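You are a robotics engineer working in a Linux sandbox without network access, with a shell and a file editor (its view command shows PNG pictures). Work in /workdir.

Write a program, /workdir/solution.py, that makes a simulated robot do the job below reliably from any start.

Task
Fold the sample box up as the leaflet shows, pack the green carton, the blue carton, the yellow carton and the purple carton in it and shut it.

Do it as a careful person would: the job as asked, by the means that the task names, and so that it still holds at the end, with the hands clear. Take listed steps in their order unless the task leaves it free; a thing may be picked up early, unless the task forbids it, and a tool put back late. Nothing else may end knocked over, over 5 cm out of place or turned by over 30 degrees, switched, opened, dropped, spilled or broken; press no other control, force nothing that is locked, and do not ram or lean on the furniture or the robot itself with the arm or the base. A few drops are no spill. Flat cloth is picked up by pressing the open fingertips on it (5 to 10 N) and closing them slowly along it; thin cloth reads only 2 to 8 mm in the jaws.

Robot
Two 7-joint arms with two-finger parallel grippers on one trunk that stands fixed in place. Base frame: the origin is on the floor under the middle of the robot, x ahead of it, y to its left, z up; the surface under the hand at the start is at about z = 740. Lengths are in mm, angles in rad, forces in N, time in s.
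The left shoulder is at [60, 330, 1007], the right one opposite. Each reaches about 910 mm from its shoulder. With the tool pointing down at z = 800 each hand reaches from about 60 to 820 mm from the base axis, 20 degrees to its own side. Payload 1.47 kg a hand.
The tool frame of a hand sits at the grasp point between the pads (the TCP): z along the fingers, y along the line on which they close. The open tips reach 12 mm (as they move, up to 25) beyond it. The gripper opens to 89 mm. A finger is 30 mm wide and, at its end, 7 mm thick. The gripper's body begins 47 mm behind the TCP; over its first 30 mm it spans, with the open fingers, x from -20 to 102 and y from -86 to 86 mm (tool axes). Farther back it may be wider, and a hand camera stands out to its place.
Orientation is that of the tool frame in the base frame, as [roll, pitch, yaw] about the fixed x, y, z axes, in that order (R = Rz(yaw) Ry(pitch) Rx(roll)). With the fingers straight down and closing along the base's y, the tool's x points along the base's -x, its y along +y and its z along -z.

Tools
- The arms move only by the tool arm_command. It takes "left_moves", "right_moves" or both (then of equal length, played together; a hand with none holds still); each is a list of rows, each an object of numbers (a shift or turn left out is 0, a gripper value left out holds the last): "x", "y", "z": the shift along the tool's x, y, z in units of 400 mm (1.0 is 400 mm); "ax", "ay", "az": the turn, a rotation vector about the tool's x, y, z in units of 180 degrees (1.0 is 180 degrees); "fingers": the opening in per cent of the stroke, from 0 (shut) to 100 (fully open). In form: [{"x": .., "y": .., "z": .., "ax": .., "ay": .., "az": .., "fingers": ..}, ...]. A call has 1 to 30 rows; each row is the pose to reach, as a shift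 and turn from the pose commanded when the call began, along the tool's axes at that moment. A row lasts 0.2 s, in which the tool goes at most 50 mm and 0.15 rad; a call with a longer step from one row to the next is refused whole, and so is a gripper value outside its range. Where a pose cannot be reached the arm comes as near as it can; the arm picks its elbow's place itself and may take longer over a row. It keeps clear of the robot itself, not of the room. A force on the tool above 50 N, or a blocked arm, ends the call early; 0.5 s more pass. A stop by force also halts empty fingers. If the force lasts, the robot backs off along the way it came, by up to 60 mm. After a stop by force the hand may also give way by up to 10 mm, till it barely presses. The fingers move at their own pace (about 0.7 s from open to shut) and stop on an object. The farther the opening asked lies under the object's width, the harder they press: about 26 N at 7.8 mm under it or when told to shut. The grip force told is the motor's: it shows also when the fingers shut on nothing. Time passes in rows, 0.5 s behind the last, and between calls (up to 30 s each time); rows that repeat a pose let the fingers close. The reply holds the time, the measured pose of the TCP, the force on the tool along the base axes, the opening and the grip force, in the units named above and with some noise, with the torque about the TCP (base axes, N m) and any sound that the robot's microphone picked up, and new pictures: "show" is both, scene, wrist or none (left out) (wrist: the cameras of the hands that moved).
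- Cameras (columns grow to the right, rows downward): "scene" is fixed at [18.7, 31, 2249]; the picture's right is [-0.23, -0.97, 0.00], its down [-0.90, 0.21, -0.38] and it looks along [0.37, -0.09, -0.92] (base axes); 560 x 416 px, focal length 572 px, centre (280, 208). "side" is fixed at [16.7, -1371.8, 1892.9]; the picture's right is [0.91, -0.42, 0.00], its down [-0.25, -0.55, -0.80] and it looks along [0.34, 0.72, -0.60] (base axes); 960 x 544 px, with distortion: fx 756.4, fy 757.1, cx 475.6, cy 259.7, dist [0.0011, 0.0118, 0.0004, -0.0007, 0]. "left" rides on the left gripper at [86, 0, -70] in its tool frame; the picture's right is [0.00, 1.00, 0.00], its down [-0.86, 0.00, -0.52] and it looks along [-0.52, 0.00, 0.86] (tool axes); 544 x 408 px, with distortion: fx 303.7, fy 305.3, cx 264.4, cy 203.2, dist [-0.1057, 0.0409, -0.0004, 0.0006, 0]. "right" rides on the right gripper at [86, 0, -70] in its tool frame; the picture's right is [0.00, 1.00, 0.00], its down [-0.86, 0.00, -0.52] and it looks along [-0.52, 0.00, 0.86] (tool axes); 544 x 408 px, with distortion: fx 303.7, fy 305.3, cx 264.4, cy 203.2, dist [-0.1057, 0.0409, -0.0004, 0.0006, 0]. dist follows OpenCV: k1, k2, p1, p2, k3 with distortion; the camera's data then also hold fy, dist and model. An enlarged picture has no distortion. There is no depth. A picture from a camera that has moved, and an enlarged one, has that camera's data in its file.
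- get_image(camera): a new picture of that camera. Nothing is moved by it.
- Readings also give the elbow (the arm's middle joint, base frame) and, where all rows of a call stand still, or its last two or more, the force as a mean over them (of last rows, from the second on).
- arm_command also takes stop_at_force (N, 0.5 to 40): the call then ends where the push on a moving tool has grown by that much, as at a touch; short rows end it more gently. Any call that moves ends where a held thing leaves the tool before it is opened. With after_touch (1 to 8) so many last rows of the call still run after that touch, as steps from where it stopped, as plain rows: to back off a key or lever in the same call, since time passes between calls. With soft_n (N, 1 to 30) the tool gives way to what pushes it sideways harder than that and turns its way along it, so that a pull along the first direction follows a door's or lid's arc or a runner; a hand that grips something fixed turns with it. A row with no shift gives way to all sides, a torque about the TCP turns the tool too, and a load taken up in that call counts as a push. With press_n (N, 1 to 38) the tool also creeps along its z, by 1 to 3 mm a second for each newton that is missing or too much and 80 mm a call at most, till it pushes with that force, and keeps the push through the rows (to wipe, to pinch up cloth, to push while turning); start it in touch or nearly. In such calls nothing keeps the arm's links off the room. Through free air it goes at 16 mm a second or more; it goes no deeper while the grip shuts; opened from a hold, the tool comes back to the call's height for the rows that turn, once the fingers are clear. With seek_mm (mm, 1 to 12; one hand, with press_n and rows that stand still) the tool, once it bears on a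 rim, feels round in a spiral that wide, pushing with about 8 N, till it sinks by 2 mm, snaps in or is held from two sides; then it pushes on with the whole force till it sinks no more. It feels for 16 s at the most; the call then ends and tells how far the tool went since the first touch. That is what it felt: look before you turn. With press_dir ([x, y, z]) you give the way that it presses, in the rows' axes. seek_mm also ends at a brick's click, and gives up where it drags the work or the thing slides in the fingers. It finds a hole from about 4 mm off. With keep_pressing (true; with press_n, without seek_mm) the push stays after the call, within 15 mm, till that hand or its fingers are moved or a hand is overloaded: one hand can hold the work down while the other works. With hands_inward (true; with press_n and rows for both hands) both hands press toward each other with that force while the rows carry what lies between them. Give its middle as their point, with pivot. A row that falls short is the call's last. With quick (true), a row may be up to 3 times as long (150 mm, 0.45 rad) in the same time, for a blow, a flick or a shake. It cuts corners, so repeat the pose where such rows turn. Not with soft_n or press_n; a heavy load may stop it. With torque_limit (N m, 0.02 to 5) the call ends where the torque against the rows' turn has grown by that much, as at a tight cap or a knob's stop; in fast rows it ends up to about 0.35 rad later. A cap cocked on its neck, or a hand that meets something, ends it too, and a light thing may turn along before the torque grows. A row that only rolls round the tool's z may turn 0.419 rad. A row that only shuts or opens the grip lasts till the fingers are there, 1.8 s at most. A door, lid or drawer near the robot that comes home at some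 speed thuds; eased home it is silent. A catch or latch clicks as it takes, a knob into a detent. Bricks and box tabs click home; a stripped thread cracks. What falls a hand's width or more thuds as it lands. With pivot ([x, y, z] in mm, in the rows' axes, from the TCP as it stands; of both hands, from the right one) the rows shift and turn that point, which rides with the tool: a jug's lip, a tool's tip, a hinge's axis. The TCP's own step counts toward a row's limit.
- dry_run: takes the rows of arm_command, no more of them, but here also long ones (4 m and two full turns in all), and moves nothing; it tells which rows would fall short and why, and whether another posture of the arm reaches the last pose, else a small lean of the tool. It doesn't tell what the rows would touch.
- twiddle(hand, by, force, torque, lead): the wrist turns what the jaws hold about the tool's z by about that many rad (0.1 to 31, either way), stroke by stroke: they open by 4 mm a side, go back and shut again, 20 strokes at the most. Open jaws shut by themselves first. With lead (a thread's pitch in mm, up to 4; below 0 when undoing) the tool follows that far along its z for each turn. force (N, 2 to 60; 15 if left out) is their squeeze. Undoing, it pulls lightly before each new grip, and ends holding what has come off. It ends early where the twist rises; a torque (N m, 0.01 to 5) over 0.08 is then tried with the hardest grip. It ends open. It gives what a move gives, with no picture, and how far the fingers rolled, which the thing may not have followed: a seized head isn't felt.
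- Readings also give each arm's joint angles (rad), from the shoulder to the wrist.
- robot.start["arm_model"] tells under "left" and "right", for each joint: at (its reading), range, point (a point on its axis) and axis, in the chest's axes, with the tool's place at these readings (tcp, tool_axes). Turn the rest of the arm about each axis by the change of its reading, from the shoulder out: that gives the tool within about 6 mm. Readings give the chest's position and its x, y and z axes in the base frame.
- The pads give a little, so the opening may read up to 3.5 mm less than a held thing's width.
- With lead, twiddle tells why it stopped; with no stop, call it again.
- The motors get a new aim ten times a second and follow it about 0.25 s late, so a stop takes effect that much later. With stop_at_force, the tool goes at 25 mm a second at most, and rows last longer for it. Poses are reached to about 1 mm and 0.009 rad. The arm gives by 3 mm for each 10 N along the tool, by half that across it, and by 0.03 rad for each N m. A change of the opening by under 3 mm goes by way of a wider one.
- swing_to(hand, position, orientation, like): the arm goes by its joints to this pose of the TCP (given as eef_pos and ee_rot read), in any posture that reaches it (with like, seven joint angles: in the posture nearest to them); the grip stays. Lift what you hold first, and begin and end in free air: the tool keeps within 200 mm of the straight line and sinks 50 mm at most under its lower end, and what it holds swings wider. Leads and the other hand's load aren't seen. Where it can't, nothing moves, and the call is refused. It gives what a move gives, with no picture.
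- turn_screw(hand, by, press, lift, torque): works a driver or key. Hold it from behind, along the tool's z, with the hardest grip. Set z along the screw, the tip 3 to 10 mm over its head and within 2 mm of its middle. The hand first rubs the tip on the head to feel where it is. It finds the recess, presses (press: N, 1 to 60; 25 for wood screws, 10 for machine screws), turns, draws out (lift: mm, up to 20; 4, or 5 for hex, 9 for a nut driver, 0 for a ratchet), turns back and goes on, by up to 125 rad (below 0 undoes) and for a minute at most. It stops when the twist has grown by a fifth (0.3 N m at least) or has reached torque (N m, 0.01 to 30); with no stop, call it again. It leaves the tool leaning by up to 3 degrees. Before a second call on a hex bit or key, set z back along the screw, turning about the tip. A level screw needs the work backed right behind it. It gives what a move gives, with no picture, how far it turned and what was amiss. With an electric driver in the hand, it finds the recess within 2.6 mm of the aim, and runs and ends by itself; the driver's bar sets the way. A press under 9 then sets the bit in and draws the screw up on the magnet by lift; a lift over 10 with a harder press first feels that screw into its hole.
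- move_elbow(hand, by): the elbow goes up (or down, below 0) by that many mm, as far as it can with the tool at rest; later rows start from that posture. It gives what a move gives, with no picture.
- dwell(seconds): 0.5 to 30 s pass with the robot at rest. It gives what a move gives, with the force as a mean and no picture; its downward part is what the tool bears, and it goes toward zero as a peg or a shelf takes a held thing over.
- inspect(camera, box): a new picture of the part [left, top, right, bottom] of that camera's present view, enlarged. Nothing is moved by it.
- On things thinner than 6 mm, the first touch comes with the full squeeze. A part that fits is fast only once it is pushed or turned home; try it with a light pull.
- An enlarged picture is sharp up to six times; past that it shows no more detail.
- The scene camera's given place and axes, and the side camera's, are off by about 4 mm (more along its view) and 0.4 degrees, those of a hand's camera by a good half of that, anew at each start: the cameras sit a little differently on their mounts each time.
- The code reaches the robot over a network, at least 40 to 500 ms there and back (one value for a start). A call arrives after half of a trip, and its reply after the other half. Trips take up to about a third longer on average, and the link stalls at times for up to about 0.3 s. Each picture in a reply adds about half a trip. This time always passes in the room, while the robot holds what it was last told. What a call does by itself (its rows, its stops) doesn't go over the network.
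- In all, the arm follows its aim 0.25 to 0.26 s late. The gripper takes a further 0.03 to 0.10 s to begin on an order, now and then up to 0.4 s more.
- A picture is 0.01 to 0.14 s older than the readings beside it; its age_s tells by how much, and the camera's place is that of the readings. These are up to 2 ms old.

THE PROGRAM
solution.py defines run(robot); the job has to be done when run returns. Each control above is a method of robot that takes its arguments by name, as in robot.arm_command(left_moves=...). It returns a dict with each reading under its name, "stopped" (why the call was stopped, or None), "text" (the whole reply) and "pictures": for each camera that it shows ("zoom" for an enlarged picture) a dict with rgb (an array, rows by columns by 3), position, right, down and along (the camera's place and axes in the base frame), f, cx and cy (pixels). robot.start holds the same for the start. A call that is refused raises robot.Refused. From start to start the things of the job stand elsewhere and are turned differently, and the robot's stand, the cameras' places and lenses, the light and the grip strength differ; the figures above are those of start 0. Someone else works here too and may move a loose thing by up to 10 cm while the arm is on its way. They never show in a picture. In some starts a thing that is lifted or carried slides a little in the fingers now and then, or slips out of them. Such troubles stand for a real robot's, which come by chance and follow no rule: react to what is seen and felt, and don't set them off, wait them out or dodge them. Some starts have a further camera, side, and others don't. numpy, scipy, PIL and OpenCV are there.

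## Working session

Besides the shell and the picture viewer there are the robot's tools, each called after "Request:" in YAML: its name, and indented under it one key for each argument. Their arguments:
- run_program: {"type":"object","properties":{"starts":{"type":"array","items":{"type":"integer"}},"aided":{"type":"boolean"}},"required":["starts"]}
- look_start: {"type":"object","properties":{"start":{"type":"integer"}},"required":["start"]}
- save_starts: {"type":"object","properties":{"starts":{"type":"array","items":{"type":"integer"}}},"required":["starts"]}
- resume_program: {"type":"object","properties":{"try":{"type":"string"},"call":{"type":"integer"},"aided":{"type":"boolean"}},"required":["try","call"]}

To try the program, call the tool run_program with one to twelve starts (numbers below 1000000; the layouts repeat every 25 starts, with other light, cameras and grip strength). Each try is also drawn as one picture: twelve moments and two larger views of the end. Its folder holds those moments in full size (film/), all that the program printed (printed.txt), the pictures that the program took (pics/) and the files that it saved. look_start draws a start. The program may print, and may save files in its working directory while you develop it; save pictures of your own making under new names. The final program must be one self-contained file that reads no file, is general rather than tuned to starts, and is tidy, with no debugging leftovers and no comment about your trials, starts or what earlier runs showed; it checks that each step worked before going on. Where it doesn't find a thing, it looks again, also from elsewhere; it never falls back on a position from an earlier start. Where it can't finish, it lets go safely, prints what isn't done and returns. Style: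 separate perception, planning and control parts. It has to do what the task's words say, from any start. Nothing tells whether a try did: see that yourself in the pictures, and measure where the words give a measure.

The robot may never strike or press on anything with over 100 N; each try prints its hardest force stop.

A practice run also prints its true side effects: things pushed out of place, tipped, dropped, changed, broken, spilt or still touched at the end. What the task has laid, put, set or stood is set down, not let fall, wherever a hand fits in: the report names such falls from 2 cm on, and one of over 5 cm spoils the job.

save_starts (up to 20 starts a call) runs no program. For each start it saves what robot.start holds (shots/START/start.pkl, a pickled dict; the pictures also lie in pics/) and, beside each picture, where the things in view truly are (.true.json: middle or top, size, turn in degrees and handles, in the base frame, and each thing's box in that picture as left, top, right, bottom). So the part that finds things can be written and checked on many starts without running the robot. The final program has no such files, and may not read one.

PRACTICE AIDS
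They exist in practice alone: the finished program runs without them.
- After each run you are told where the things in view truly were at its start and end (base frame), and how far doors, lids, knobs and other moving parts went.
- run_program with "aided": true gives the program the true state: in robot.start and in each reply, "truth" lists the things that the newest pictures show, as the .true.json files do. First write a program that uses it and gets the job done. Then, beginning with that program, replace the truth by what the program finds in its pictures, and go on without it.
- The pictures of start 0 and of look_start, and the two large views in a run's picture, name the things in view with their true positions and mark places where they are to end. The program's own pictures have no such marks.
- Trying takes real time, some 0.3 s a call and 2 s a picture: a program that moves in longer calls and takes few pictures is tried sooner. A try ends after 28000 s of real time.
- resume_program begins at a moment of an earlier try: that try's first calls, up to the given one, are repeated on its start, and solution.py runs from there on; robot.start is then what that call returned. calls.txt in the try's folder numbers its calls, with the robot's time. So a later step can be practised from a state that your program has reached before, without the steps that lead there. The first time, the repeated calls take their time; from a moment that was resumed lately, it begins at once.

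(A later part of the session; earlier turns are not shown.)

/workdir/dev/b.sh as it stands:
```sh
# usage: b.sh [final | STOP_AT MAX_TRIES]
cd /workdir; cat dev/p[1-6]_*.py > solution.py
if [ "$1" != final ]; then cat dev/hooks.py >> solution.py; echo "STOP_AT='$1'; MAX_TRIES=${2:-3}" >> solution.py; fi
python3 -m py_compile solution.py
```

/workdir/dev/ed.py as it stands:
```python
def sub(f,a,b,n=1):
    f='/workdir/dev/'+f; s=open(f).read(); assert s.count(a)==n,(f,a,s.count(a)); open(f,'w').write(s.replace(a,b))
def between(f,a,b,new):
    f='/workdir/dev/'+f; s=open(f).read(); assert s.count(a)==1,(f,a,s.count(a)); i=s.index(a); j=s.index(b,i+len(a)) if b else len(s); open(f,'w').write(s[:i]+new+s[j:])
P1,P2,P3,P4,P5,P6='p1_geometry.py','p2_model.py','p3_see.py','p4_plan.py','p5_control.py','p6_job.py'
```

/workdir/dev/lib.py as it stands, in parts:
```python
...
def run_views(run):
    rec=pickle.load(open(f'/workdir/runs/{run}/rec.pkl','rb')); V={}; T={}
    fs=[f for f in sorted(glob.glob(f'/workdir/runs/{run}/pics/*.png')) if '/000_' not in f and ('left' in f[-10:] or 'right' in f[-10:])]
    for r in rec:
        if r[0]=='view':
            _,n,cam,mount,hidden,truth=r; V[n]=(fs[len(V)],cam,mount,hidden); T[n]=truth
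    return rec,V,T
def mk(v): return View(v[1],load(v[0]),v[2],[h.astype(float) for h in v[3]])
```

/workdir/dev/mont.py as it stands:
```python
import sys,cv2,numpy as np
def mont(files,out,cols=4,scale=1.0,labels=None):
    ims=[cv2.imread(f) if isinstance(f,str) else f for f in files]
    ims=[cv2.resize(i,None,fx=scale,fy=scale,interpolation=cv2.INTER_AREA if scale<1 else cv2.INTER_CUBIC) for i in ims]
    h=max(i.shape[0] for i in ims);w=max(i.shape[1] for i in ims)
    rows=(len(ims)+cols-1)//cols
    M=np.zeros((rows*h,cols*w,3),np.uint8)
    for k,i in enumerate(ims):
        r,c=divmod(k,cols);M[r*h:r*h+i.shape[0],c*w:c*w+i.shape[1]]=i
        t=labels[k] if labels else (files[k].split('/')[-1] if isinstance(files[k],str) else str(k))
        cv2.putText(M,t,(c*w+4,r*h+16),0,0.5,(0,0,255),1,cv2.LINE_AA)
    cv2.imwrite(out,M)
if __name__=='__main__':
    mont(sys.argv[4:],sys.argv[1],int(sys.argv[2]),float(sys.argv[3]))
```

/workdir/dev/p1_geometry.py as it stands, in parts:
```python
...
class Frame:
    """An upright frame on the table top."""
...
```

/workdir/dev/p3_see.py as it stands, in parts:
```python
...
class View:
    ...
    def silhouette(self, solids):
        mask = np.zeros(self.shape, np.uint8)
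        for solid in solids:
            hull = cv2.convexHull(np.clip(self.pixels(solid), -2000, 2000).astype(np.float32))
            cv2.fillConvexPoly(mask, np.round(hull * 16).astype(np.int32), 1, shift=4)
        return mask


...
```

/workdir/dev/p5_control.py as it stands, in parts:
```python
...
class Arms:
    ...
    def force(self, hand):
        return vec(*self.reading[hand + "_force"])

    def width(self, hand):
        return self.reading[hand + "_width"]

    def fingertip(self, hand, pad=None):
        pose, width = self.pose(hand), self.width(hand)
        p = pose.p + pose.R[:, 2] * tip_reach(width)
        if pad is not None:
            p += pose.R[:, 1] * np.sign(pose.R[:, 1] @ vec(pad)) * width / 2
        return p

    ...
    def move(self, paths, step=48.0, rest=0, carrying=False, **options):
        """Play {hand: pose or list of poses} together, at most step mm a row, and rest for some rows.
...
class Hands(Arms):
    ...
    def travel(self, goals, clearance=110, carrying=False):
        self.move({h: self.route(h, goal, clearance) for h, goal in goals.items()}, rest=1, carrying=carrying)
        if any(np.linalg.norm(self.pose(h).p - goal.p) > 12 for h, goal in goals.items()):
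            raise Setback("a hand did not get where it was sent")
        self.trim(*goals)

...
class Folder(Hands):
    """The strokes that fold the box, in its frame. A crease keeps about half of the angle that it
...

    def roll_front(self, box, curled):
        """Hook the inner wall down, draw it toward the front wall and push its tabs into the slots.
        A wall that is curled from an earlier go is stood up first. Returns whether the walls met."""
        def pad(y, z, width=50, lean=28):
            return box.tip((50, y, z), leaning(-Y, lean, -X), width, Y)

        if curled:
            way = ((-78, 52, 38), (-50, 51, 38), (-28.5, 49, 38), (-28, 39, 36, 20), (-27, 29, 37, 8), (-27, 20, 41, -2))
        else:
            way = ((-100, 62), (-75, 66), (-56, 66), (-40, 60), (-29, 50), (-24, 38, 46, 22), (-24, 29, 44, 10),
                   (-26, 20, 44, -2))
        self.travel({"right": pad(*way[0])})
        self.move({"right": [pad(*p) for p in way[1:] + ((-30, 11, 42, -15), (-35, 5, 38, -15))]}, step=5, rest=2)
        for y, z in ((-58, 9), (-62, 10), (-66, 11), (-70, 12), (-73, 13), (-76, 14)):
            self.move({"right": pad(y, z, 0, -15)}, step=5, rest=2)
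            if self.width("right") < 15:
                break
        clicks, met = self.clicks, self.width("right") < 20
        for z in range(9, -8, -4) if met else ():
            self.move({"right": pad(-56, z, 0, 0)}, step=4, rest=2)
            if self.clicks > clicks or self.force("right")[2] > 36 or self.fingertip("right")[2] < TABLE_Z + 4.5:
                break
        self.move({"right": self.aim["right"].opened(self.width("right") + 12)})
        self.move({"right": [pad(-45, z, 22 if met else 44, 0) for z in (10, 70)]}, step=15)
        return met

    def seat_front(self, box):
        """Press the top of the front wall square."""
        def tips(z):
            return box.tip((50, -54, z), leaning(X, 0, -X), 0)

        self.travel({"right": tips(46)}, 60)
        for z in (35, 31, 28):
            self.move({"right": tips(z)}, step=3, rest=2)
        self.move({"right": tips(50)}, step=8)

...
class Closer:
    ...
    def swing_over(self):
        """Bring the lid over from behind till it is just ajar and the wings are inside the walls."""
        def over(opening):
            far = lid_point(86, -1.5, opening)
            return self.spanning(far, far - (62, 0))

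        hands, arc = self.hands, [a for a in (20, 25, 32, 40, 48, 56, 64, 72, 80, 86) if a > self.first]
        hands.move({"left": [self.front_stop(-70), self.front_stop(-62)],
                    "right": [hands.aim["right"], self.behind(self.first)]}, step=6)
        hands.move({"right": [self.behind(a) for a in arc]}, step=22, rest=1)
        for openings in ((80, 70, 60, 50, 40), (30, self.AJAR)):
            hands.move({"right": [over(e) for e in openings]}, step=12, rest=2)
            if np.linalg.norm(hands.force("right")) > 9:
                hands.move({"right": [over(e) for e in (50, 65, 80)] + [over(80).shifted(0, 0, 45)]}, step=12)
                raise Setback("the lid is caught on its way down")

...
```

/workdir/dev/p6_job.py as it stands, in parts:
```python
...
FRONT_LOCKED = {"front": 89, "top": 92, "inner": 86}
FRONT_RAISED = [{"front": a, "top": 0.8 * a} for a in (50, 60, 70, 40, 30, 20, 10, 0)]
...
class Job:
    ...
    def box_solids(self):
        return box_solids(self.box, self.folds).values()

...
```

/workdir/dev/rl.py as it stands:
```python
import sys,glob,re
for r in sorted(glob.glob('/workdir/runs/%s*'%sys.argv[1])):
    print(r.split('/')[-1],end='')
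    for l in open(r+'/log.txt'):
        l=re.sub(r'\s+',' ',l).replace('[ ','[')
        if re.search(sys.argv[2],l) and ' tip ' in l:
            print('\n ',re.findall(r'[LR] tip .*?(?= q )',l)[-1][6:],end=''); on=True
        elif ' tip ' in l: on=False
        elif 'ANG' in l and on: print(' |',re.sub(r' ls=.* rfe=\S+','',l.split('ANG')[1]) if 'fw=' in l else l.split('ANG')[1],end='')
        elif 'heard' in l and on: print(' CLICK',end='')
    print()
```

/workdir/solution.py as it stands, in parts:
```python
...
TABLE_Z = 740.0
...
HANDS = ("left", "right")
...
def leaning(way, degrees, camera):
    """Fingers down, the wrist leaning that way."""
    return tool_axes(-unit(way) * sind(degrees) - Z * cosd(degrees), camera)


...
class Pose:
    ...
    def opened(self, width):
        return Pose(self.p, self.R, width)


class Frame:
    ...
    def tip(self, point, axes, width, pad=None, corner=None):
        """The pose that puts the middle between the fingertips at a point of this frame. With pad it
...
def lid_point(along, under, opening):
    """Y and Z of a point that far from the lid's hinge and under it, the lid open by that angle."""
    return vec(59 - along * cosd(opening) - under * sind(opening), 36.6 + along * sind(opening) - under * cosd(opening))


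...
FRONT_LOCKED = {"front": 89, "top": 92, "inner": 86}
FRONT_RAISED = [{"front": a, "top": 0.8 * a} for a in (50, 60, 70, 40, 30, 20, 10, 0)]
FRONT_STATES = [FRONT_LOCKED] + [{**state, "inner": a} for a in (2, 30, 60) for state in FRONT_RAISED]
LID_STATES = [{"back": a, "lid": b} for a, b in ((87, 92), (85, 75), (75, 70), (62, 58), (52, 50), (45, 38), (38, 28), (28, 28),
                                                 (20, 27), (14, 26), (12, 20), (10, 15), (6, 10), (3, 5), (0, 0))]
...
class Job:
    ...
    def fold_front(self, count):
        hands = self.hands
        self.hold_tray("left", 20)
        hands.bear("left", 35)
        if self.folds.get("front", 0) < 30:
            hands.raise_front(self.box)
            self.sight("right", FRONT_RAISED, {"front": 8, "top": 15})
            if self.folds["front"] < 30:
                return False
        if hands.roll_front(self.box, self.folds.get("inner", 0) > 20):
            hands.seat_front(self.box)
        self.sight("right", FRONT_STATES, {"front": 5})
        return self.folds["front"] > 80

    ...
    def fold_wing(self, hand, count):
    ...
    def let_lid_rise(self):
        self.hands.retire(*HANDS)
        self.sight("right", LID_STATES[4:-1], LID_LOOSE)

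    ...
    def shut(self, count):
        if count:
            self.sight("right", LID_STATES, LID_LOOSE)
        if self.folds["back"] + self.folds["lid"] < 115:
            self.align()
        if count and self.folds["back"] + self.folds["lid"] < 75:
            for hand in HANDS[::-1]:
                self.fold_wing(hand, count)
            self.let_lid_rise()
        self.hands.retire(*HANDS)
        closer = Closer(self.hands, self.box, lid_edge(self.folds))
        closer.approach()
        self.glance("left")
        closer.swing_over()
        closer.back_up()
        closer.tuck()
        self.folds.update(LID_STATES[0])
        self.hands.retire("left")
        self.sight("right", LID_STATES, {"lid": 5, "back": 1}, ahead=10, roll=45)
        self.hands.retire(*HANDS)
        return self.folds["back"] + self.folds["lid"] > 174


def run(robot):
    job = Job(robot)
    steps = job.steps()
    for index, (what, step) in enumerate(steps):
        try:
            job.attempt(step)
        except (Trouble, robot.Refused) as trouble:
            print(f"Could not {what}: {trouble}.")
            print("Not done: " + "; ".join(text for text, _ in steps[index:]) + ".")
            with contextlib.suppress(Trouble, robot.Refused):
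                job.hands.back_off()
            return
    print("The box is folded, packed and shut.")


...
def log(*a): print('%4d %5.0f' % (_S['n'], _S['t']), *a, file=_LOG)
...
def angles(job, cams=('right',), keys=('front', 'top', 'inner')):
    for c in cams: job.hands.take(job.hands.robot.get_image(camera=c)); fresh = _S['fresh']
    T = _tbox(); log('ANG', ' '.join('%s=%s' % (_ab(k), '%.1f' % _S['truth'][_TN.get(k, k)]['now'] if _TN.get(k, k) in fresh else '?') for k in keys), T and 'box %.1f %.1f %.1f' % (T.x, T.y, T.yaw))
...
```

```bash
cd /workdir && cat > /tmp/e.py <<'EOF'
exec(open('/workdir/dev/ed.py').read())
between(P5,'''    def roll_front(self, box, curled):''','''    def seat_front(self, box):''','''    def roll_front(self, box, curled):
        """Hook the inner wall down, pinch it to the front wall while lifting its tabs over the floor, and
        push them into the slots. A wall curled by an earlier go is stood up first. Returns whether the walls met."""
        def pad(y, z, width=50, lean=28):
            return box.tip((50, y, z), leaning(-Y, lean, -X), width, Y)

        if curled:
            way = ((-78, 54, 36), (-50, 53, 36), (-30, 50, 36), (-30, 39, 34, 20), (-30, 29, 33, 8), (-31, 20, 33, -2),
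                   (-33, 12, 35, -15))
        else:
            way = ((-100, 62), (-75, 66), (-56, 66), (-40, 60), (-29, 50), (-24, 38, 46, 22), (-24, 29, 44, 10),
                   (-26, 20, 44, -2), (-30, 11, 42, -15))
        self.travel({"right": pad(*way[0])})
        self.move({"right": [pad(*p) for p in way[1:]] + [pad(-35, 5, 38, -15)]}, step=5, rest=2)
        for y, z in ((-55, 14), (-55, 17), (-55, 20), (-56, 23), (-60, 19), (-66, 16)):
            self.move({"right": pad(y, z, 0, -15)}, step=5, rest=2)
            if self.width("right") < 15:
                break
        clicks, met = self.clicks, 8 < self.width("right") < 15
        for z in range(9, -8, -4) if met else ():
            self.move({"right": pad(-56, z, 0, 0)}, step=4, rest=2)
            if self.clicks > clicks or self.force("right")[2] > 36 or self.fingertip("right")[2] < TABLE_Z + 4.5:
                break
        self.move({"right": self.aim["right"].opened(self.width("right") + 12)})
        self.move({"right": [pad(-45, z, 22 if met else 44, 0) for z in (10, 70)]}, step=15)
        return met

''')
sub(P5,'''            far = lid_point(86, -1.5, opening)
''','''            far = lid_point(np.interp(opening, (40, 80), (96, 86)), -1.5, opening)
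''')
sub(P5,'''        """Bring the lid over from behind till it is just ajar and the wings are inside the walls."""''','''        """Bring the lid over from behind till it is just ajar and the wings are inside the walls. The
        finger slides outward on the way, which draws the back wall upright."""''')
sub(P6,'''        if count and self.folds["back"] + self.folds["lid"] < 75:
            for hand in HANDS[::-1]:
                self.fold_wing(hand, count)
            self.let_lid_rise()
''','')
sub(P6,'''        except (Trouble, robot.Refused) as trouble:''','''        except Exception as trouble:''')
EOF
cat dev/ed.py; python3 /tmp/e.py; grep -n "def roll_front" -A6 dev/p5_control.py | head -12
cat > dev/x_roll.py <<'EOF'

KEYS=('front','top','inner','left side','right side','left front ear','right front ear')
_roll0=Folder.roll_front
def _roll(self, box, curled):
    A=lambda: angles(_S['job'],('left',),KEYS)
    def pad(y, z, width=50, lean=28):
        return box.tip((50, y, z), leaning(-Y, lean, -X), width, Y)
    if not curled and not _S.get('faked'):
        _S['faked']=1
        way = ((-100, 62), (-75, 66), (-56, 66), (-40, 60), (-29, 50), (-24, 38, 46, 22), (-24, 29, 44, 10), (-26, 20, 44, -2))
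        self.travel({"right": pad(*way[0])})
        self.move({"right": [pad(*p) for p in way[1:] + ((-30, 11, 42, -15), (-35, 5, 38, -15))]}, step=5, rest=2); A()
        self.move({"right": pad(-40, 9, 25, -15)}, step=5, rest=12); A()
        self.move({"right": self.aim["right"].opened(self.width("right") + 12)})
        self.move({"right": [pad(-45, z, 44, 0) for z in (10, 70)]}, step=15); A()
        return False
    way = ((-78, 54, 36), (-50, 53, 36), (-30, 50, 36), (-30, 39, 34, 20), (-30, 29, 33, 8), (-31, 20, 33, -2), (-33, 12, 35, -15), (-35, 5, 38, -15))
    log('CURLED',curled)
    self.travel({"right": pad(*way[0])})
    for p in way[1:]:
        self.move({"right": pad(*p)}, step=5, rest=1); A()
    for y, z in ((-55, 14), (-55, 17), (-55, 20), (-56, 23), (-60, 19), (-66, 16)):
        self.move({"right": pad(y, z, 0, -15)}, step=5, rest=2); A()
        if self.width("right") < 15: break
    clicks, met = self.clicks, 8 < self.width("right") < 15
    for z in range(9, -8, -4) if met else ():
        self.move({"right": pad(-56, z, 0, 0)}, step=4, rest=2); A()
        if self.clicks > clicks or self.force("right")[2] > 36 or self.fingertip("right")[2] < TABLE_Z + 4.5:
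            break
    self.move({"right": self.aim["right"].opened(self.width("right") + 12)})
    self.move({"right": [pad(-45, z, 22 if met else 44, 0) for z in (10, 70)]}, step=15); A()
    return met
Folder.roll_front=_roll
EOF
sh dev/b.sh fold_back 3 && cat dev/x_roll.py >> solution.py && python3 -m py_compile solution.py && echo ok
```

```text
def sub(f,a,b,n=1):
    f='/workdir/dev/'+f; s=open(f).read(); assert s.count(a)==n,(f,a,s.count(a)); open(f,'w').write(s.replace(a,b))
def between(f,a,b,new):
    f='/workdir/dev/'+f; s=open(f).read(); assert s.count(a)==1,(f,a,s.count(a)); i=s.index(a); j=s.index(b,i+len(a)) if b else len(s); open(f,'w').write(s[:i]+new+s[j:])
P1,P2,P3,P4,P5,P6='p1_geometry.py','p2_model.py','p3_see.py','p4_plan.py','p5_control.py','p6_job.py'
374:    def roll_front(self, box, curled):
375-        """Hook the inner wall down, pinch it to the front wall while lifting its tabs over the floor, and
376-        push them into the slots. A wall curled by an earlier go is stood up first. Returns whether the walls met."""
377-        def pad(y, z, width=50, lean=28):
378-            return box.tip((50, y, z), leaning(-Y, lean, -X), width, Y)
379-
380-        if curled:
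ok
```

Request:
run_program:
  starts: [9,24,2]
  aided: true

```text
start 9: the program ran to its end; ended at 436 s after 206 calls; force stops 0; side effects: none; picture: runs/055_start9/film.png
truly, at the start (base frame, mm): sample box middle [533.0, -64.0, 742.0], turned -6.0 degrees; green carton middle [462.0, 305.0, 750.0], turned -125.0 degrees; sample box inside top [533.0, -63.0, 743.0], turned -6.0 degrees; blue carton middle [299.0, 86.0, 750.0], turned 61.0 degrees; yellow carton middle [401.0, -208.0, 750.0], turned 83.0 degrees; purple carton middle [510.0, -222.0, 750.0], turned -107.0 degrees; sample box lid flap middle [557.0, 150.0, 742.0], turned to -0.0 degrees (shut 90.0, open 0.0); sample box left lid wing middle [436.0, 98.0, 742.0], turned to 0.0 degrees (shut 90.0, open 0.0); sample box lid middle [549.0, 83.0, 742.0], turned to 0.0 degrees (shut 90.0, open 0.0); sample box left front ear middle [401.0, -127.0, 742.0], turned to -0.0 degrees (shut 90.0, open 0.0); sample box inner wall middle [519.0, -181.0, 742.0], turned to 0.0 degrees (shut 90.0, open 0.0); sample box wall top middle [522.0, -161.0, 742.0], turned to 0.0 degrees (shut 90.0, open 0.0); sample box left back ear middle [418.0, 25.0, 742.0], turned to 0.0 degrees (shut 90.0, open 0.0); sample box back wall middle [541.0, 12.0, 742.0], turned to -0.0 degrees (shut 90.0, open 0.0); sample box front wall middle [524.0, -140.0, 742.0], turned to -0.0 degrees (shut 90.0, open 0.0); sample box right lid wing middle [663.0, 72.0, 742.0], turned to 0.0 degrees (shut 90.0, open 0.0)
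truly, at the end (base frame, mm): sample box middle [376.0, -19.0, 741.0], turned -89.0 degrees; green carton middle [462.0, 305.0, 750.0], turned -125.0 degrees; sample box inside top [378.0, -19.0, 743.0], turned -89.0 degrees; blue carton middle [331.0, 228.0, 750.0], turned 90.0 degrees; yellow carton middle [401.0, -268.0, 750.0], turned 90.0 degrees; purple carton middle [519.0, -270.0, 750.0], turned -90.0 degrees; blue plug middle [451.0, -494.0, 746.0], turned 177.0 degrees; black plug middle [414.0, -482.0, 746.0], turned 177.0 degrees; yellow plug middle [488.0, -506.0, 746.0], turned 177.0 degrees; green plug middle [377.0, -482.0, 746.0], turned 177.0 degrees; sample box right lid wing middle [528.0, -132.0, 742.0], turned to 0.0 degrees (shut 90.0, open 0.0); sample box right back ear middle [433.0, -104.0, 758.0], turned to 90.8 degrees (shut 90.0, open 0.0); sample box right side middle [377.0, -125.0, 759.0], turned to 91.1 degrees (shut 90.0, open 0.0); red plug middle [340.0, -506.0, 746.0], turned 177.0 degrees; sample box left lid wing middle [525.0, 97.0, 742.0], turned to 0.1 degrees (shut 90.0, open 0.0); white plug middle [303.0, -494.0, 746.0], turned 177.0 degrees
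truly, parts that move: sample box lid flap turns from 90 (shut) to 0 (open) degrees: -0 at the start, -0 to -0 on the way, -0 at the end; sample box left lid wing turns from 90 (shut) to 0 (open) degrees: 0 at the start, 0 to 0.1 on the way, 0.1 at the end; sample box lid turns from 90 (shut) to 0 (open) degrees: 0 at the start, -0.2 to 0.6 on the way, -0 at the end; sample box left front ear turns from 90 (shut) to 0 (open) degrees: -0 at the start, -76 to 170.3 on the way, 89.4 at the end; sample box inner wall turns from 90 (shut) to 0 (open) degrees: 0 at the start, -0.1 to 110.6 on the way, 90.3 at the end; sample box wall top turns from 90 (shut) to 0 (open) degrees: 0 at the start, 0 to 98.6 on the way, 88.5 at the end; sample box left back ear turns from 90 (shut) to 0 (open) degrees: 0 at the start, -75.9 to 170.4 on the way, 90.8 at the end; sample box back wall turns from 90 (shut) to 0 (open) degrees: -0 at the start, -0 to 0.3 on the way, 0.1 at the end
 setback the carton is not in the fingers
retry lay_out  1 t 37.6
retry fold_front  1 t 380.3
Could not fold the back wall up: dev stop.
Not done: fold the back wall up; fold the flap; fold the right wing; fold the left wing; pack the green carton; pack the blue carton; pack the yellow carton; pack the purple carton; shut the lid.

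start 24: the program ran to its end; ended at 433 s after 191 calls; force stops 0; side effects: none; picture: runs/055_start24/film.png
truly, at the start (base frame, mm): sample box middle [558.0, -20.0, 742.0], turned -81.0 degrees; green carton middle [674.0, 197.0, 750.0], turned 159.0 degrees; sample box inside top [560.0, -20.0, 743.0], turned -81.0 degrees; blue carton middle [772.0, 156.0, 750.0], turned -33.0 degrees; yellow carton middle [475.0, -242.0, 750.0], turned 95.0 degrees; purple carton middle [620.0, -279.0, 750.0], turned 35.0 degrees; sample box right front ear middle [501.0, -154.0, 742.0], turned to -0.0 degrees (shut 90.0, open 0.0); sample box inner wall middle [442.0, -38.0, 742.0], turned to 0.0 degrees (shut 90.0, open 0.0); sample box wall top middle [462.0, -35.0, 742.0], turned to 0.0 degrees (shut 90.0, open 0.0); sample box right side middle [577.0, -143.0, 742.0], turned to -0.0 degrees (shut 90.0, open 0.0); sample box front wall middle [483.0, -31.0, 742.0], turned to -0.0 degrees (shut 90.0, open 0.0); sample box right back ear middle [652.0, -131.0, 742.0], turned to 0.0 degrees (shut 90.0, open 0.0); sample box back wall middle [634.0, -8.0, 742.0], turned to -0.0 degrees (shut 90.0, open 0.0); sample box left front ear middle [464.0, 91.0, 742.0], turned to -0.0 degrees (shut 90.0, open 0.0); sample box right lid wing middle [725.0, -110.0, 742.0], turned to 0.0 degrees (shut 90.0, open 0.0); sample box left side middle [540.0, 103.0, 742.0], turned to -0.0 degrees (shut 90.0, open 0.0)
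truly, at the end (base frame, mm): sample box middle [484.0, -20.0, 741.0], turned -90.0 degrees; green carton middle [674.0, 197.0, 750.0], turned 159.0 degrees; sample box inside top [485.0, -20.0, 743.0], turned -90.0 degrees; blue carton middle [751.0, 289.0, 750.0], turned -90.0 degrees; yellow carton middle [479.0, -256.0, 750.0], turned 90.0 degrees; purple carton middle [620.0, -279.0, 750.0], turned 35.0 degrees; sample box right side middle [483.0, -127.0, 759.0], turned to 90.7 degrees (shut 90.0, open 0.0); green plug middle [527.0, -532.0, 746.0], turned 177.0 degrees; black plug middle [564.0, -532.0, 746.0], turned 177.0 degrees; sample box right back ear middle [538.0, -107.0, 759.0], turned to 92.7 degrees (shut 90.0, open 0.0); white plug middle [453.0, -544.0, 746.0], turned 177.0 degrees; sample box right front ear middle [428.0, -105.0, 759.0], turned to 89.4 degrees (shut 90.0, open 0.0); red plug middle [490.0, -556.0, 746.0], turned 177.0 degrees; sample box left side middle [484.0, 86.0, 759.0], turned to 90.4 degrees (shut 90.0, open 0.0); blue plug middle [601.0, -544.0, 746.0], turned 177.0 degrees; sample box right lid wing middle [634.0, -135.0, 742.0], turned to -0.0 degrees (shut 90.0, open 0.0)
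truly, parts that move: sample box right front ear turns from 90 (shut) to 0 (open) degrees: -0 at the start, -74.1 to 169.9 on the way, 89.4 at the end; sample box inner wall turns from 90 (shut) to 0 (open) degrees: 0 at the start, -0.7 to 110 on the way, 91.4 at the end; sample box wall top turns from 90 (shut) to 0 (open) degrees: 0 at the start, -1 to 98.4 on the way, 87.5 at the end; sample box right side turns from 90 (shut) to 0 (open) degrees: -0 at the start, -0 to 158.9 on the way, 90.7 at the end; sample box front wall turns from 90 (shut) to 0 (open) degrees: -0 at the start, -0 to 91.9 on the way, 89.1 at the end; sample box right back ear turns from 90 (shut) to 0 (open) degrees: 0 at the start, -74 to 170.4 on the way, 92.7 at the end; sample box back wall turns from 90 (shut) to 0 (open) degrees: -0 at the start, -0.1 to 0.3 on the way, 0.1 at the end; sample box left front ear turns from 90 (shut) to 0 (open) degrees: -0 at the start, -75.4 to 171.9 on the way, 89.4 at the end
retry fold_front  1 t 335.8
Could not fold the back wall up: dev stop.
Not done: fold the back wall up; fold the flap; fold the right wing; fold the left wing; pack the green carton; pack the blue carton; pack the yellow carton; pack the purple carton; shut the lid.

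start 2: the program ran to its end; ended at 416 s after 185 calls; force stops 0; side effects: none; picture: runs/055_start2/film.png
truly, at the start (base frame, mm): sample box middle [499.0, 14.0, 742.0], turned -168.0 degrees; green carton middle [355.0, 225.0, 750.0], turned -40.0 degrees; sample box inside top [500.0, 12.0, 743.0], turned -168.0 degrees; blue carton middle [450.0, 253.0, 750.0], turned -64.0 degrees; yellow carton middle [604.0, -256.0, 750.0], turned -156.0 degrees; purple carton middle [437.0, -400.0, 750.0], turned -165.0 degrees; sample box lid flap middle [544.0, -197.0, 742.0], turned to -0.0 degrees (shut 90.0, open 0.0); sample box lid middle [530.0, -131.0, 742.0], turned to 0.0 degrees (shut 90.0, open 0.0); sample box right front ear middle [362.0, 64.0, 742.0], turned to -0.0 degrees (shut 90.0, open 0.0); sample box left lid wing middle [642.0, -110.0, 742.0], turned to 0.0 degrees (shut 90.0, open 0.0); sample box right lid wing middle [418.0, -157.0, 742.0], turned to 0.0 degrees (shut 90.0, open 0.0); sample box inner wall middle [475.0, 129.0, 742.0], turned to 0.0 degrees (shut 90.0, open 0.0); sample box wall top middle [479.0, 109.0, 742.0], turned to 0.0 degrees (shut 90.0, open 0.0); sample box front wall middle [483.0, 89.0, 742.0], turned to -0.0 degrees (shut 90.0, open 0.0); yellow plug middle [488.0, -556.0, 746.0], turned 177.0 degrees; blue plug middle [451.0, -544.0, 746.0], turned 177.0 degrees
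truly, at the end (base frame, mm): sample box middle [377.0, -23.0, 741.0], turned -89.0 degrees; green carton middle [351.0, 240.0, 750.0], turned 1.0 degrees; sample box inside top [378.0, -23.0, 743.0], turned -89.0 degrees; blue carton middle [450.0, 253.0, 750.0], turned -64.0 degrees; yellow carton middle [608.0, -260.0, 750.0], turned 180.0 degrees; purple carton middle [437.0, -400.0, 750.0], turned -165.0 degrees; sample box right lid wing middle [529.0, -136.0, 742.0], turned to 0.0 degrees (shut 90.0, open 0.0); sample box right back ear middle [433.0, -109.0, 758.0], turned to 91.5 degrees (shut 90.0, open 0.0); sample box right side middle [378.0, -130.0, 759.0], turned to 91.1 degrees (shut 90.0, open 0.0); black plug middle [414.0, -532.0, 746.0], turned 177.0 degrees; blue plug middle [451.0, -544.0, 746.0], turned 177.0 degrees; yellow plug middle [488.0, -556.0, 746.0], turned 177.0 degrees; green plug middle [377.0, -532.0, 746.0], turned 177.0 degrees; sample box left lid wing middle [526.0, 93.0, 742.0], turned to 0.0 degrees (shut 90.0, open 0.0); sample box left side middle [375.0, 83.0, 759.0], turned to 90.5 degrees (shut 90.0, open 0.0); sample box left back ear middle [431.0, 63.0, 759.0], turned to 90.7 degrees (shut 90.0, open 0.0)
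truly, parts that move: sample box lid flap turns from 90 (shut) to 0 (open) degrees: -0 at the start, -0 to -0 on the way, -0 at the end; sample box lid turns from 90 (shut) to 0 (open) degrees: 0 at the start, -0.2 to 0.7 on the way, -0.1 at the end; sample box right front ear turns from 90 (shut) to 0 (open) degrees: -0 at the start, -77.8 to 170.3 on the way, 89.4 at the end; sample box left lid wing turns from 90 (shut) to 0 (open) degrees: 0 at the start, 0 to 0 on the way, 0 at the end; sample box right lid wing turns from 90 (shut) to 0 (open) degrees: 0 at the start, 0 to 0 on the way, 0 at the end; sample box inner wall turns from 90 (shut) to 0 (open) degrees: 0 at the start, -0.1 to 110.5 on the way, 88.2 at the end; sample box wall top turns from 90 (shut) to 0 (open) degrees: 0 at the start, -0.1 to 98.6 on the way, 90.7 at the end; sample box front wall turns from 90 (shut) to 0 (open) degrees: -0 at the start, -0 to 92 on the way, 89.1 at the end
retry fold_front  1 t 357.6
Could not fold the back wall up: dev stop.
Not done: fold the back wall up; fold the flap; fold the right wing; fold the left wing; pack the green carton; pack the blue carton; pack the yellow carton; pack the purple carton; shut the lid.
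```

```bash
cd /workdir && python3 dev/rl.py 055 _roll | cut -c1-130; grep -h "CURLED\|SEE" runs/055_start*/log.txt | grep -A1 -B1 CURLED | cut -c1-170
```

```text
055_start2
  [50.2 -122.2 50.3] F [-0.5 -0.4 -0.3] w 49.7 g 0
  [50.1 -49.3 11.8] F [-0. 3.6 6. ] w 40.6 g 2 |  fw=90.7 wt=98.6 iw=49.8 box 378.6 -23.8 -89.1 
  [49.8 -51.3 15.3] F [1.7 -0.3 11.1] w 26.6 g 5 |  fw=90.7 wt=98.1 iw=53.2 box 378.6 -23.8 -89.1 
  [49.4 -50.7 17.4] F [0.5 1.4 2.4] w 39.1 g 0
  [50.7 -67.9 70.3] F [0.5 -0.7 0.3] w 44.0 g 0 |  fw=51.9 wt=56.5 iw=28.5 box 377.8 -24.2 -89.1 
  [51.1 -93.8 44.7] F [-0.6 -0.3 -0.3] w 36.1 g 0
  [48.9 -65.4 45.7] F [-0.3 -1.4 0.7] w 36.1 g 0 |  fw=59.9 wt=60.0 iw=28.4 box 378.0 -24.2 -89.3 
  [47.7 -46.4 42.7] F [1.9 -3. 1.4] w 36.8 g 1 |  fw=83.7 wt=56.6 iw=28.5 box 378.0 -24.2 -89.3 
  [47.7 -46.8 34.3] F [0.7 -1. 1.4] w 34.0 g 1 |  fw=83.1 wt=67.3 iw=30.6 box 378.0 -24.2 -89.3 
  [47.9 -46.2 27.7] F [-0.1 -1. 1.3] w 33.5 g 0 |  fw=82.8 wt=80.0 iw=35.5 box 378.0 -24.2 -89.3 
  [48.5 -46.8 22.2] F [-0.6 -0.5 3.5] w 33.8 g 0 |  fw=84.3 wt=87.8 iw=41.0 box 378.2 -24.2 -89.1 
  [48. -48.7 17.7] F [-1.2 1.3 3.1] w 35.5 g 0 |  fw=87.1 wt=93.0 iw=47.9 box 378.2 -24.2 -89.1 
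  [47.9 -50.7 12.4] F [1.2 2. 4.3] w 38.8 g 1 |  fw=87.8 wt=98.0 iw=50.9 box 378.0 -24.4 -89.4 
  [48.2 -57.5 14.2] F [-1.1 -4.8 4. ] w 14.2 g 23 |  fw=90.7 wt=69.6 iw=110.5 box 378.2 -24.4 -89.2 
  [48. -54.9 13.2] F [5.4 -1. 16.8] w 9.1 g 23 |  fw=89.9 wt=70.7 iw=109.4 box 378.2 -24.4 -89.2 
  [48.3 -54.9 12.8] F [6.5 -2.5 24.8] w 9.4 g 23 |  fw=89.7 wt=75.5 iw=104.9 box 378.2 -24.4 -89.2 
  [48. -54.7 11.7] F [7.6 -5.4 34.6] w 9.4 g 23 CLICK |  fw=89.9 wt=81.7 iw=99.1 box 378.2 -24.2 -89.1 
  [47.9 -55.2 11.6] F [-0.9 -0.3 0. ] w 21.7 g 0
  [48.3 -55.3 72.3] F [0.7 -0. 0.8] w 21.7 g 0 |  fw=89.2 wt=81.9 iw=96.9 box 378.2 -24.4 -89.2 
055_start24
  [49.3 -123.8 51.5] F [1.1 -0.5 -0.9] w 49.9 g 0
  [51.1 -46.9 13.3] F [-1.1 3.7 6.5] w 40.4 g 2 |  fw=90.7 wt=98.4 iw=43.6 box 492.6 -20.2 -89.1 
  [51. -51.7 15.1] F [1.6 -4.4 8.6] w 27.1 g 6 |  fw=90.8 wt=98.3 iw=52.8 box 492.8 -20.2 -89.1 
  [51. -50.1 17.5] F [0.2 -0.1 2.3] w 39.7 g 0
  [52.7 -65.9 69. ] F [0. 0.4 -0.1] w 43.7 g 0 |  fw=52.0 wt=56.5 iw=27.7 box 492.2 -20.4 -89.2 
  [50.3 -94.9 45.5] F [1. -0.9 0.1] w 36.4 g 0
  [49.8 -65. 44.4] F [-0.7 0.4 -0.6] w 36.4 g 0 |  fw=61.8 wt=61.0 iw=27.7 box 483.0 -20.4 -90.1 
  [49.9 -46.4 41.7] F [0.1 -3.5 1.2] w 37.4 g 1 |  fw=83.5 wt=56.6 iw=27.8 box 483.2 -20.4 -90.3 
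  [50.5 -46. 34. ] F [-1.5 -1.5 1.1] w 34.3 g 1 |  fw=84.5 wt=67.1 iw=29.6 box 483.2 -20.4 -90.3 
  [50.7 -44.9 27.8] F [0.3 0. 1.8] w 31.6 g 1 |  fw=87.5 wt=79.3 iw=33.7 box 483.2 -20.4 -90.3 
  [50.3 -46.3 22. ] F [1. 1.8 2.9] w 34.4 g 2 |  fw=84.5 wt=88.4 iw=40.2 box 483.2 -20.4 -90.3 
  [49.6 -48.4 17.9] F [1.8 1. 2.7] w 35.8 g 1 |  fw=87.2 wt=94.9 iw=45.1 box 483.4 -20.4 -90.3 
  [49.4 -51.1 11.9] F [0.3 2. 4.5] w 39.2 g 0 |  fw=89.0 wt=98.0 iw=51.2 box 483.4 -20.6 -90.3 
  [49.3 -52.5 13.5] F [0.9 2.8 0.8] w 23.9 g 20 |  fw=90.8 wt=77.2 iw=85.6 box 483.4 -20.6 -90.3 
  [49.6 -57.2 14.6] F [0.3 -4.4 -0.9] w 14.0 g 20 |  fw=90.7 wt=70.1 iw=110.0 box 483.8 -20.6 -90.3 
  [49.6 -54.4 14.2] F [2. -3.9 12.7] w 9.0 g 20 |  fw=90.0 wt=71.3 iw=108.9 box 484.0 -20.8 -90.0 
  [49.5 -54.3 13.8] F [4.4 -5.3 20. ] w 9.4 g 20 |  fw=90.0 wt=75.3 iw=105.1 box 484.0 -20.8 -90.0 
  [49.4 -54.2 12.7] F [6.9 -9. 28.2] w 9.4 g 20 CLICK |  fw=90.6 wt=80.1 iw=100.6 box 484.0 -20.6 -90.1 
  [50.1 -54. 12.6] F [0.2 0.4 -0.7] w 21.3 g 0
  [49.5 -55. 69.8] F [0.1 0.1 0.9] w 21.3 g 0 |  fw=89.2 wt=80.2 iw=98.5 box 484.0 -20.6 -90.1 
055_start9
  [49.5 -122.3 51.7] F [-0. -0.2 -0.4] w 49.6 g 0
  [50.2 -49.1 11.1] F [0.7 3.9 5.1] w 39.6 g 3 |  fw=90.8 wt=98.6 iw=49.5 box 378.2 -19.4 -89.2 
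  [50.4 -51.4 14.5] F [1. -1.5 10.8] w 28.6 g 6 |  fw=90.8 wt=98.2 iw=52.9 box 378.2 -19.4 -89.2 
  [49.8 -50.5 17.3] F [-0.6 0.2 3. ] w 40.7 g 0
  [52.8 -67. 69.2] F [-0.2 0.6 0.3] w 43.5 g 0 |  fw=52.1 wt=56.5 iw=28.0 box 377.6 -19.4 -89.6 
  [48.8 -95.6 43.6] F [-0.2 0.2 -0.1] w 35.3 g 0
  [51.7 -64.4 44.4] F [-0.5 -1. 0.6] w 35.3 g 0 |  fw=62.4 wt=60.6 iw=28.0 box 377.8 -19.6 -89.4 
  [51.2 -44.9 41.5] F [-0.4 -3.3 1.6] w 36.7 g 2 |  fw=87.8 wt=56.6 iw=28.1 box 378.0 -19.6 -89.4 
  [51.1 -44.9 34.7] F [1.2 -3.8 4.1] w 34.9 g 3 |  fw=87.3 wt=63.1 iw=29.7 box 378.0 -19.6 -89.4 
  [51. -43.8 28.4] F [-0.1 -0.6 0.6] w 33.3 g 1
  [-32.6 21.6 2.9] F [-3.7 1.7 36. ] w 0.3 g 18
  [50. -46.2 27.8] F [2.1 -0.5 2.5] w 32.9 g 1 |  fw=82.8 wt=81.2 iw=35.0 box 378.8 -19.8 -89.1 
  [49. -46.8 21. ] F [0.1 1.1 3.2] w 32.9 g 0 |  fw=84.8 wt=88.1 iw=42.8 box 378.8 -19.8 -89.1 
  [49.4 -48.7 17. ] F [1.1 0.8 3.1] w 35.1 g 0 |  fw=87.3 wt=95.4 iw=46.4 box 378.8 -19.8 -89.1 
  [49.1 -51.5 12.7] F [-0.7 2.5 5. ] w 38.9 g 1 |  fw=87.9 wt=98.2 iw=51.1 box 378.8 -19.8 -89.1 
  [49.1 -56.6 14. ] F [0.1 -7.6 10.4] w 14.3 g 20 |  fw=90.7 wt=69.4 iw=110.6 box 378.6 -20.2 -89.1 
  [49. -55.1 12.9] F [4.5 -0.4 13.1] w 9.5 g 22 |  fw=89.9 wt=70.8 iw=109.3 box 378.6 -20.2 -89.1 
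  [49. -55.2 12.5] F [6.3 -4.2 23.2] w 9.5 g 22 |  fw=89.7 wt=76.1 iw=104.3 box 378.6 -20.2 -89.1 
  [48.9 -54.9 11.9] F [7.3 -5.2 30.4] w 9.5 g 22 CLICK |  fw=89.7 wt=80.8 iw=99.9 box 378.6 -19.8 -89.1 
  [48.9 -55.3 11.8] F [0.8 -0.4 0.4] w 21.8 g 0
  [49.4 -55.5 70.8] F [0.2 0.2 -0.8] w 21.8 g 0 |  fw=89.2 wt=80.9 iw=97.8 box 378.6 -20.2 -89.1 
 143   358 SEE ok at 377 -23 -89.4 moved [-0.6  1.2 -0.7] err [-0.3 -0.6 -0.4] n 166 sh 0.89 st 0.001 db 0.29 fw=57/52 wt=48/56
 144   360 CURLED True
 177   402 SEE ok at 378 -24 -89.4 moved [ 0.7 -0.2 -0. ] err [-0.7  0.1  0. ] n 146 sh 0.95 st 0.002 db 0.28 fw=90/89
--
 147   369 SEE ok at 483 -18 -90.4 moved [ 0.2  0.5 -0.2] err [-1.6 -0.2 -0.4] n 147 sh 0.90 st 0.001 db 0.17 fw=60/52 wt=48/56 iw=2/28
 148   372 CURLED False
 183   417 SEE ok at 485 -19 -90.3 moved [ 2.1 -1.   0.1] err [-1.6  0.8 -0.1] n 156 sh 0.96 st 0.001 db 0.28 fw=89/89 wt=92/88 iw=86/91
--
 164   380 SEE ok at 378 -19 -89.8 moved [-0.7  1.1 -0.7] err [ 0.   0.3 -0.3] n 160 sh 0.87 st 0.002 db 0.28 fw=57/52 wt=48/56
 165   382 CURLED True
 200   425 SEE ok at 379 -20 -89.7 moved [ 1.3 -0.4  0. ] err [-0.2  1.  -0.4] n 147 sh 0.95 st 0.001 db 0.28 fw=89/89 iw=86/90
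```

```bash
cd /workdir && cat dev/lib.py; cat dev/pic.py; grep -n "SEE" runs/055_start24/log.txt | sed -n 8,20p | cut -c1-200
```

```text
import sys,json,glob,time,pickle
for f in sorted(glob.glob('/workdir/dev/p[1-6]_*.py')): exec(compile(open(f).read(),f,'exec'))
sys.path.insert(0,'/workdir/dev'); from util import load
np.set_printoptions(precision=1,suppress=True,linewidth=200)
def run_views(run):
    rec=pickle.load(open(f'/workdir/runs/{run}/rec.pkl','rb')); V={}; T={}
    fs=[f for f in sorted(glob.glob(f'/workdir/runs/{run}/pics/*.png')) if '/000_' not in f and ('left' in f[-10:] or 'right' in f[-10:])]
    for r in rec:
        if r[0]=='view':
            _,n,cam,mount,hidden,truth=r; V[n]=(fs[len(V)],cam,mount,hidden); T[n]=truth
    return rec,V,T
def mk(v): return View(v[1],load(v[0]),v[2],[h.astype(float) for h in v[3]])
# pic.py scale cols run:n ...   montage of the program's pictures by call number
exec(open('/workdir/dev/lib.py').read())
from mont import mont
fs=[]
for a in sys.argv[3:]:
    r,n=a.split(':'); fs.append(run_views(r)[1][int(n)][0])
mont(fs,'/tmp/m.png',int(sys.argv[2]),float(sys.argv[1]))
87:  83   209 SEE ok at 490 -19 -89.9 moved [ 1.3 -1.8 -0.2] err [-0.8  0.5  0.1] n 145 sh 0.75 st 0.000 db 0.26 ls=95/94 lbe=-41/? lfe=-44/?
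100:  95   239 SEE ok at 491 -18 -90.0 moved [ 0.   0.9 -0.1] err [-1.7  0.5  0. ] n 101 sh 0.72 st 0.000 db 0.27 
108: 102   255 SEE ok at 489 -19 -89.9 moved [-1.2 -0.6  0.1] err [-0.5  0.3  0.1] n 169 sh 0.91 st 0.001 db 0.17 
120: 114   287 SEE ok at 490 -19 -90.0 moved [ 0.4  0.1 -0. ] err [-0.9 -0.3 -0.2] n 125 sh 0.89 st 0.001 db 0.20 
129: 122   311 SEE ok at 493 -19 -89.1 moved [ 3.1 -0.7  0.8] err [-0.7  0.2 -0.1] n 137 sh 0.93 st 0.000 db 0.27 fw=46/50 wt=49/41
139: 132   336 SEE ok at 492 -19 -89.5 moved [-0.4  0.8 -0.3] err [-1.8  0.4 -0.1] n 156 sh 0.88 st 0.001 db 0.29 fw=60/52 wt=48/56 iw=2/28
150: 141   356 SEE ok at 483 -19 -90.2 moved [-1.7  1.3 -0.2] err [-1.1 -0.  -0.1] n 167 sh 0.74 st 0.004 db 0.17 fw=60/52 wt=48/56 iw=2/28
156: 147   369 SEE ok at 483 -18 -90.4 moved [ 0.2  0.5 -0.2] err [-1.6 -0.2 -0.4] n 147 sh 0.90 st 0.001 db 0.17 fw=60/52 wt=48/56 iw=2/28
194: 183   417 SEE ok at 485 -19 -90.3 moved [ 2.1 -1.   0.1] err [-1.6  0.8 -0.1] n 156 sh 0.96 st 0.001 db 0.28 fw=89/89 wt=92/88 iw=86/91
```

```bash
cd /workdir && cat > /tmp/t.py <<'EOF'
exec(open('/workdir/dev/lib.py').read())
C={'front':52,'top':56,'inner':32}
for run in ('055_start24','055_start2','055_start9','053_start2','053_start24','053_start16'):
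    rec,V,T=run_views(run)
    for r in rec:
        if r[0]=='box' and 'front' in r[4]:
            ns=r[1]; t=T[ns[-1]]; views=[mk(V[n]) for n in ns]; fr=Frame(*r[2])
            opts=[FRONT_LOCKED,C]+[{**s,'inner':2} for s in FRONT_RAISED[:3]]
            sc=np.array([sum((v.card-v.mat)[v.silhouette(box_solids(fr,{**r[3],**o}).values())>0].sum() for v in views) for o in opts])
            print(run,ns,[round(t[k]['now']) if k in t else '?' for k in ('front wall','wall top','inner wall')],sc-sc.max())
EOF
python3 /tmp/t.py
```

```text
055_start24 [122] [50, 41, 2] [-4632.6 -1930.5     0.  -2062.8 -3123. ]
055_start24 [132] [52, 56, 28] [ -40.3    0.  -511.9 -550.3 -423.6]
055_start24 [183] [89, 88, 91] [ -942.1  -837.4 -2891.2  -864.5     0. ]
055_start2 [133] [50, 40, 2] [-3925.8 -1908.      0.  -1446.5 -2796.5]
055_start2 [143] [52, 56, 28] [-511.1 -540.2 -390.8    0.  -168.6]
055_start2 [177] [89, 91, 88] [ -12.8  -20.9    0.   -39.6 -183.3]
055_start9 [154] [50, 39, 1] [-3764.6 -1768.1     0.  -1264.7 -2652.4]
055_start9 [164] [52, 56, 28] [   0.  -441.9 -474.6 -509.2 -263.2]
055_start9 [200] [89, 89, 90] [   0.  -162.6 -159.6  -68.6  -88.9]
053_start2 [131] [50, 41, 1] [-3611.6 -1615.3     0.  -1114.5 -2508.8]
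053_start2 [186] [52, 55, 39] [   0.  -127.4 -123.4 -275.9 -160.1]
053_start24 [122] [50, 40, 2] [-4525.7 -1857.7     0.  -1998.1 -3025.7]
053_start24 [151] [42, 56, 36] [ -59.     0.  -554.4 -569.7 -588.1]
053_start24 [172] [52, 56, 39] [   0.   -64.4 -258.5 -251.2 -390.5]
053_start16 [124] [50, 40, 2] [-4441.9 -2229.7     0.  -1882.8 -3218.9]
053_start16 [153] [42, 55, 37] [   0.  -422.2 -458.4 -544.  -525.3]
053_start16 [174] [52, 56, 37] [   0.  -345.4 -376.1 -536.1 -647.3]
```

```bash
cd /workdir && ls runs/055_start24/pics | grep png | tail -50 | tr '\n' ' '; grep -n get_image runs/055_start24/calls.txt | tail -45 | cut -c1-60 | tr '\n' '|'
```

```text
000_left.png 000_right.png 000_scene.png 000_side.png 005_left.png 006_right.png 009_left.png 010_right.png 014_left.png 029_right.png 043_right.png 054_right.png 058_left.png 060_left.png 063_left.png 067_right.png 069_right.png 072_right.png 079_right.png 090_right.png 099_left.png 109_left.png 123_left.png 131_right.png 145_right.png 155_right.png 158_left.png 160_left.png 164_left.png 166_right.png 176_right.png 183_right.png 187_left.png 189_left.png 191_left.png 193_left.png 196_left.png 198_left.png 200_left.png 202_left.png 204_left.png 206_left.png 208_left.png 210_left.png 213_left.png 221_right.png 4:4 10.1 s get_image|5:5 10.7 s get_image|7:7 13.3 s get_image|8:8 13.8 s get_image|11:11 24.9 s get_image|22:22 50.0 s get_image|32:32 69.5 s get_image|40:40 88.1 s get_image|43:43 94.2 s get_image|45:45 98.0 s get_image|47:47 103.1 s get_image|50:50 109.5 s get_image|52:52 113.4 s get_image|54:54 118.5 s get_image|60:60 133.5 s get_image|68:68 162.7 s get_image|75:75 179.0 s get_image|83:83 208.9 s get_image|95:95 239.1 s get_image|102:102 255.6 s get_image|114:114 287.5 s get_image|122:122 311.6 s get_image|125:125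 324.1 s get_image|127:127 327.8 s get_image|130:130 331.9 s get_image|132:132 336.1 s get_image|141:141 356.6 s get_image|147:147 369.7 s get_image|151:151 378.4 s get_image|153:153 380.7 s get_image|155:155 382.7 s get_image|157:157 384.4 s get_image|159:159 386.7 s get_image|161:161 388.5 s get_image|163:163 390.8 s get_image|165:165 392.6 s get_image|167:167 394.4 s get_image|169:169 396.6 s get_image|171:171 398.3 s get_image|173:173 400.1 s get_image|176:176 404.3 s get_image|183:183 416.9 s get_image|
```

```bash
cd /workdir && python3 - <<'EOF'
s=open('dev/lib.py').read()
s=s.replace("""    for r in rec:
        if r[0]=='view':
            _,n,cam,mount,hidden,truth=r; V[n]=(fs[len(V)],cam,mount,hidden); T[n]=truth""","""    calls=[int(l.split()[0]) for l in open(f'/workdir/runs/{run}/calls.txt') if l.strip().endswith('get_image')]
    for r in rec:
        if r[0]=='view':
            _,n,cam,mount,hidden,truth=r; V[n]=(fs[calls.index(n)],cam,mount,hidden); T[n]=truth""")
open('dev/lib.py','w').write(s)
EOF
python3 /tmp/t.py
```

```text
055_start24 [122] [50, 41, 2] [-4632.6 -1930.5     0.  -2062.8 -3123. ]
055_start24 [132] [52, 56, 28] [-2553.5     0.  -1905.5  -100.4 -1098. ]
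055_start24 [183] [89, 88, 91] [    0.  -2132.2 -4190.7 -2087.1 -1316.9]
055_start2 [133] [50, 40, 2] [-3925.8 -1908.      0.  -1446.5 -2796.5]
055_start2 [143] [52, 56, 28] [-1890.8     0.  -2667.7  -393.5  -828.4]
055_start2 [177] [89, 91, 88] [    0.  -2022.6 -4716.6 -2468.  -1118. ]
055_start9 [154] [50, 39, 1] [-3764.6 -1768.1     0.  -1264.7 -2652.4]
055_start9 [164] [52, 56, 28] [-1791.8     0.  -2620.4  -401.4  -765.1]
055_start9 [200] [89, 89, 90] [    0.  -2006.6 -4622.6 -2395.6 -1108.6]
053_start2 [131] [50, 41, 1] [-3611.6 -1615.3     0.  -1114.5 -2508.8]
053_start2 [186] [52, 55, 39] [-2140.1  -260.5 -1964.6     0.  -1127.5]
053_start24 [122] [50, 40, 2] [-4525.7 -1857.7     0.  -1998.1 -3025.7]
053_start24 [151] [42, 56, 36] [-2384.8     0.   -136.7  -199.5 -1138.2]
053_start24 [172] [52, 56, 39] [-2399.4     0.   -616.6  -131.9 -1099.6]
053_start16 [124] [50, 40, 2] [-4441.9 -2229.7     0.  -1882.8 -3218.9]
053_start16 [153] [42, 55, 37] [-2370.6  -282.9  -757.9     0.  -1226.8]
053_start16 [174] [52, 56, 37] [-2197.3  -316.8  -457.2     0.  -1219.3]
```

```bash
cd /workdir && cat > /tmp/e.py <<'EOF'
exec(open('/workdir/dev/ed.py').read())
between(P6,'FRONT_RAISED =','LID_STATES =','''FRONT_RAISED = [{"front": a, "top": 0.8 * a, "inner": 2} for a in (50, 40, 30, 20, 10, 0)]
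FRONT_CURLED = [{"front": a, "top": 56, "inner": b} for a in (52, 42, 62) for b in (30, 42)]
''')
sub(P6,'FRONT_STATES, {"front": 5})','[FRONT_LOCKED] + FRONT_CURLED + FRONT_RAISED, {"front": 5})')
EOF
python3 /tmp/e.py; sh dev/b.sh '' 5 && tail -1 solution.py; mkdir -p dev/old56; cp dev/p[1-6]_*.py dev/old56/
```

```text
STOP_AT=''; MAX_TRIES=5
```

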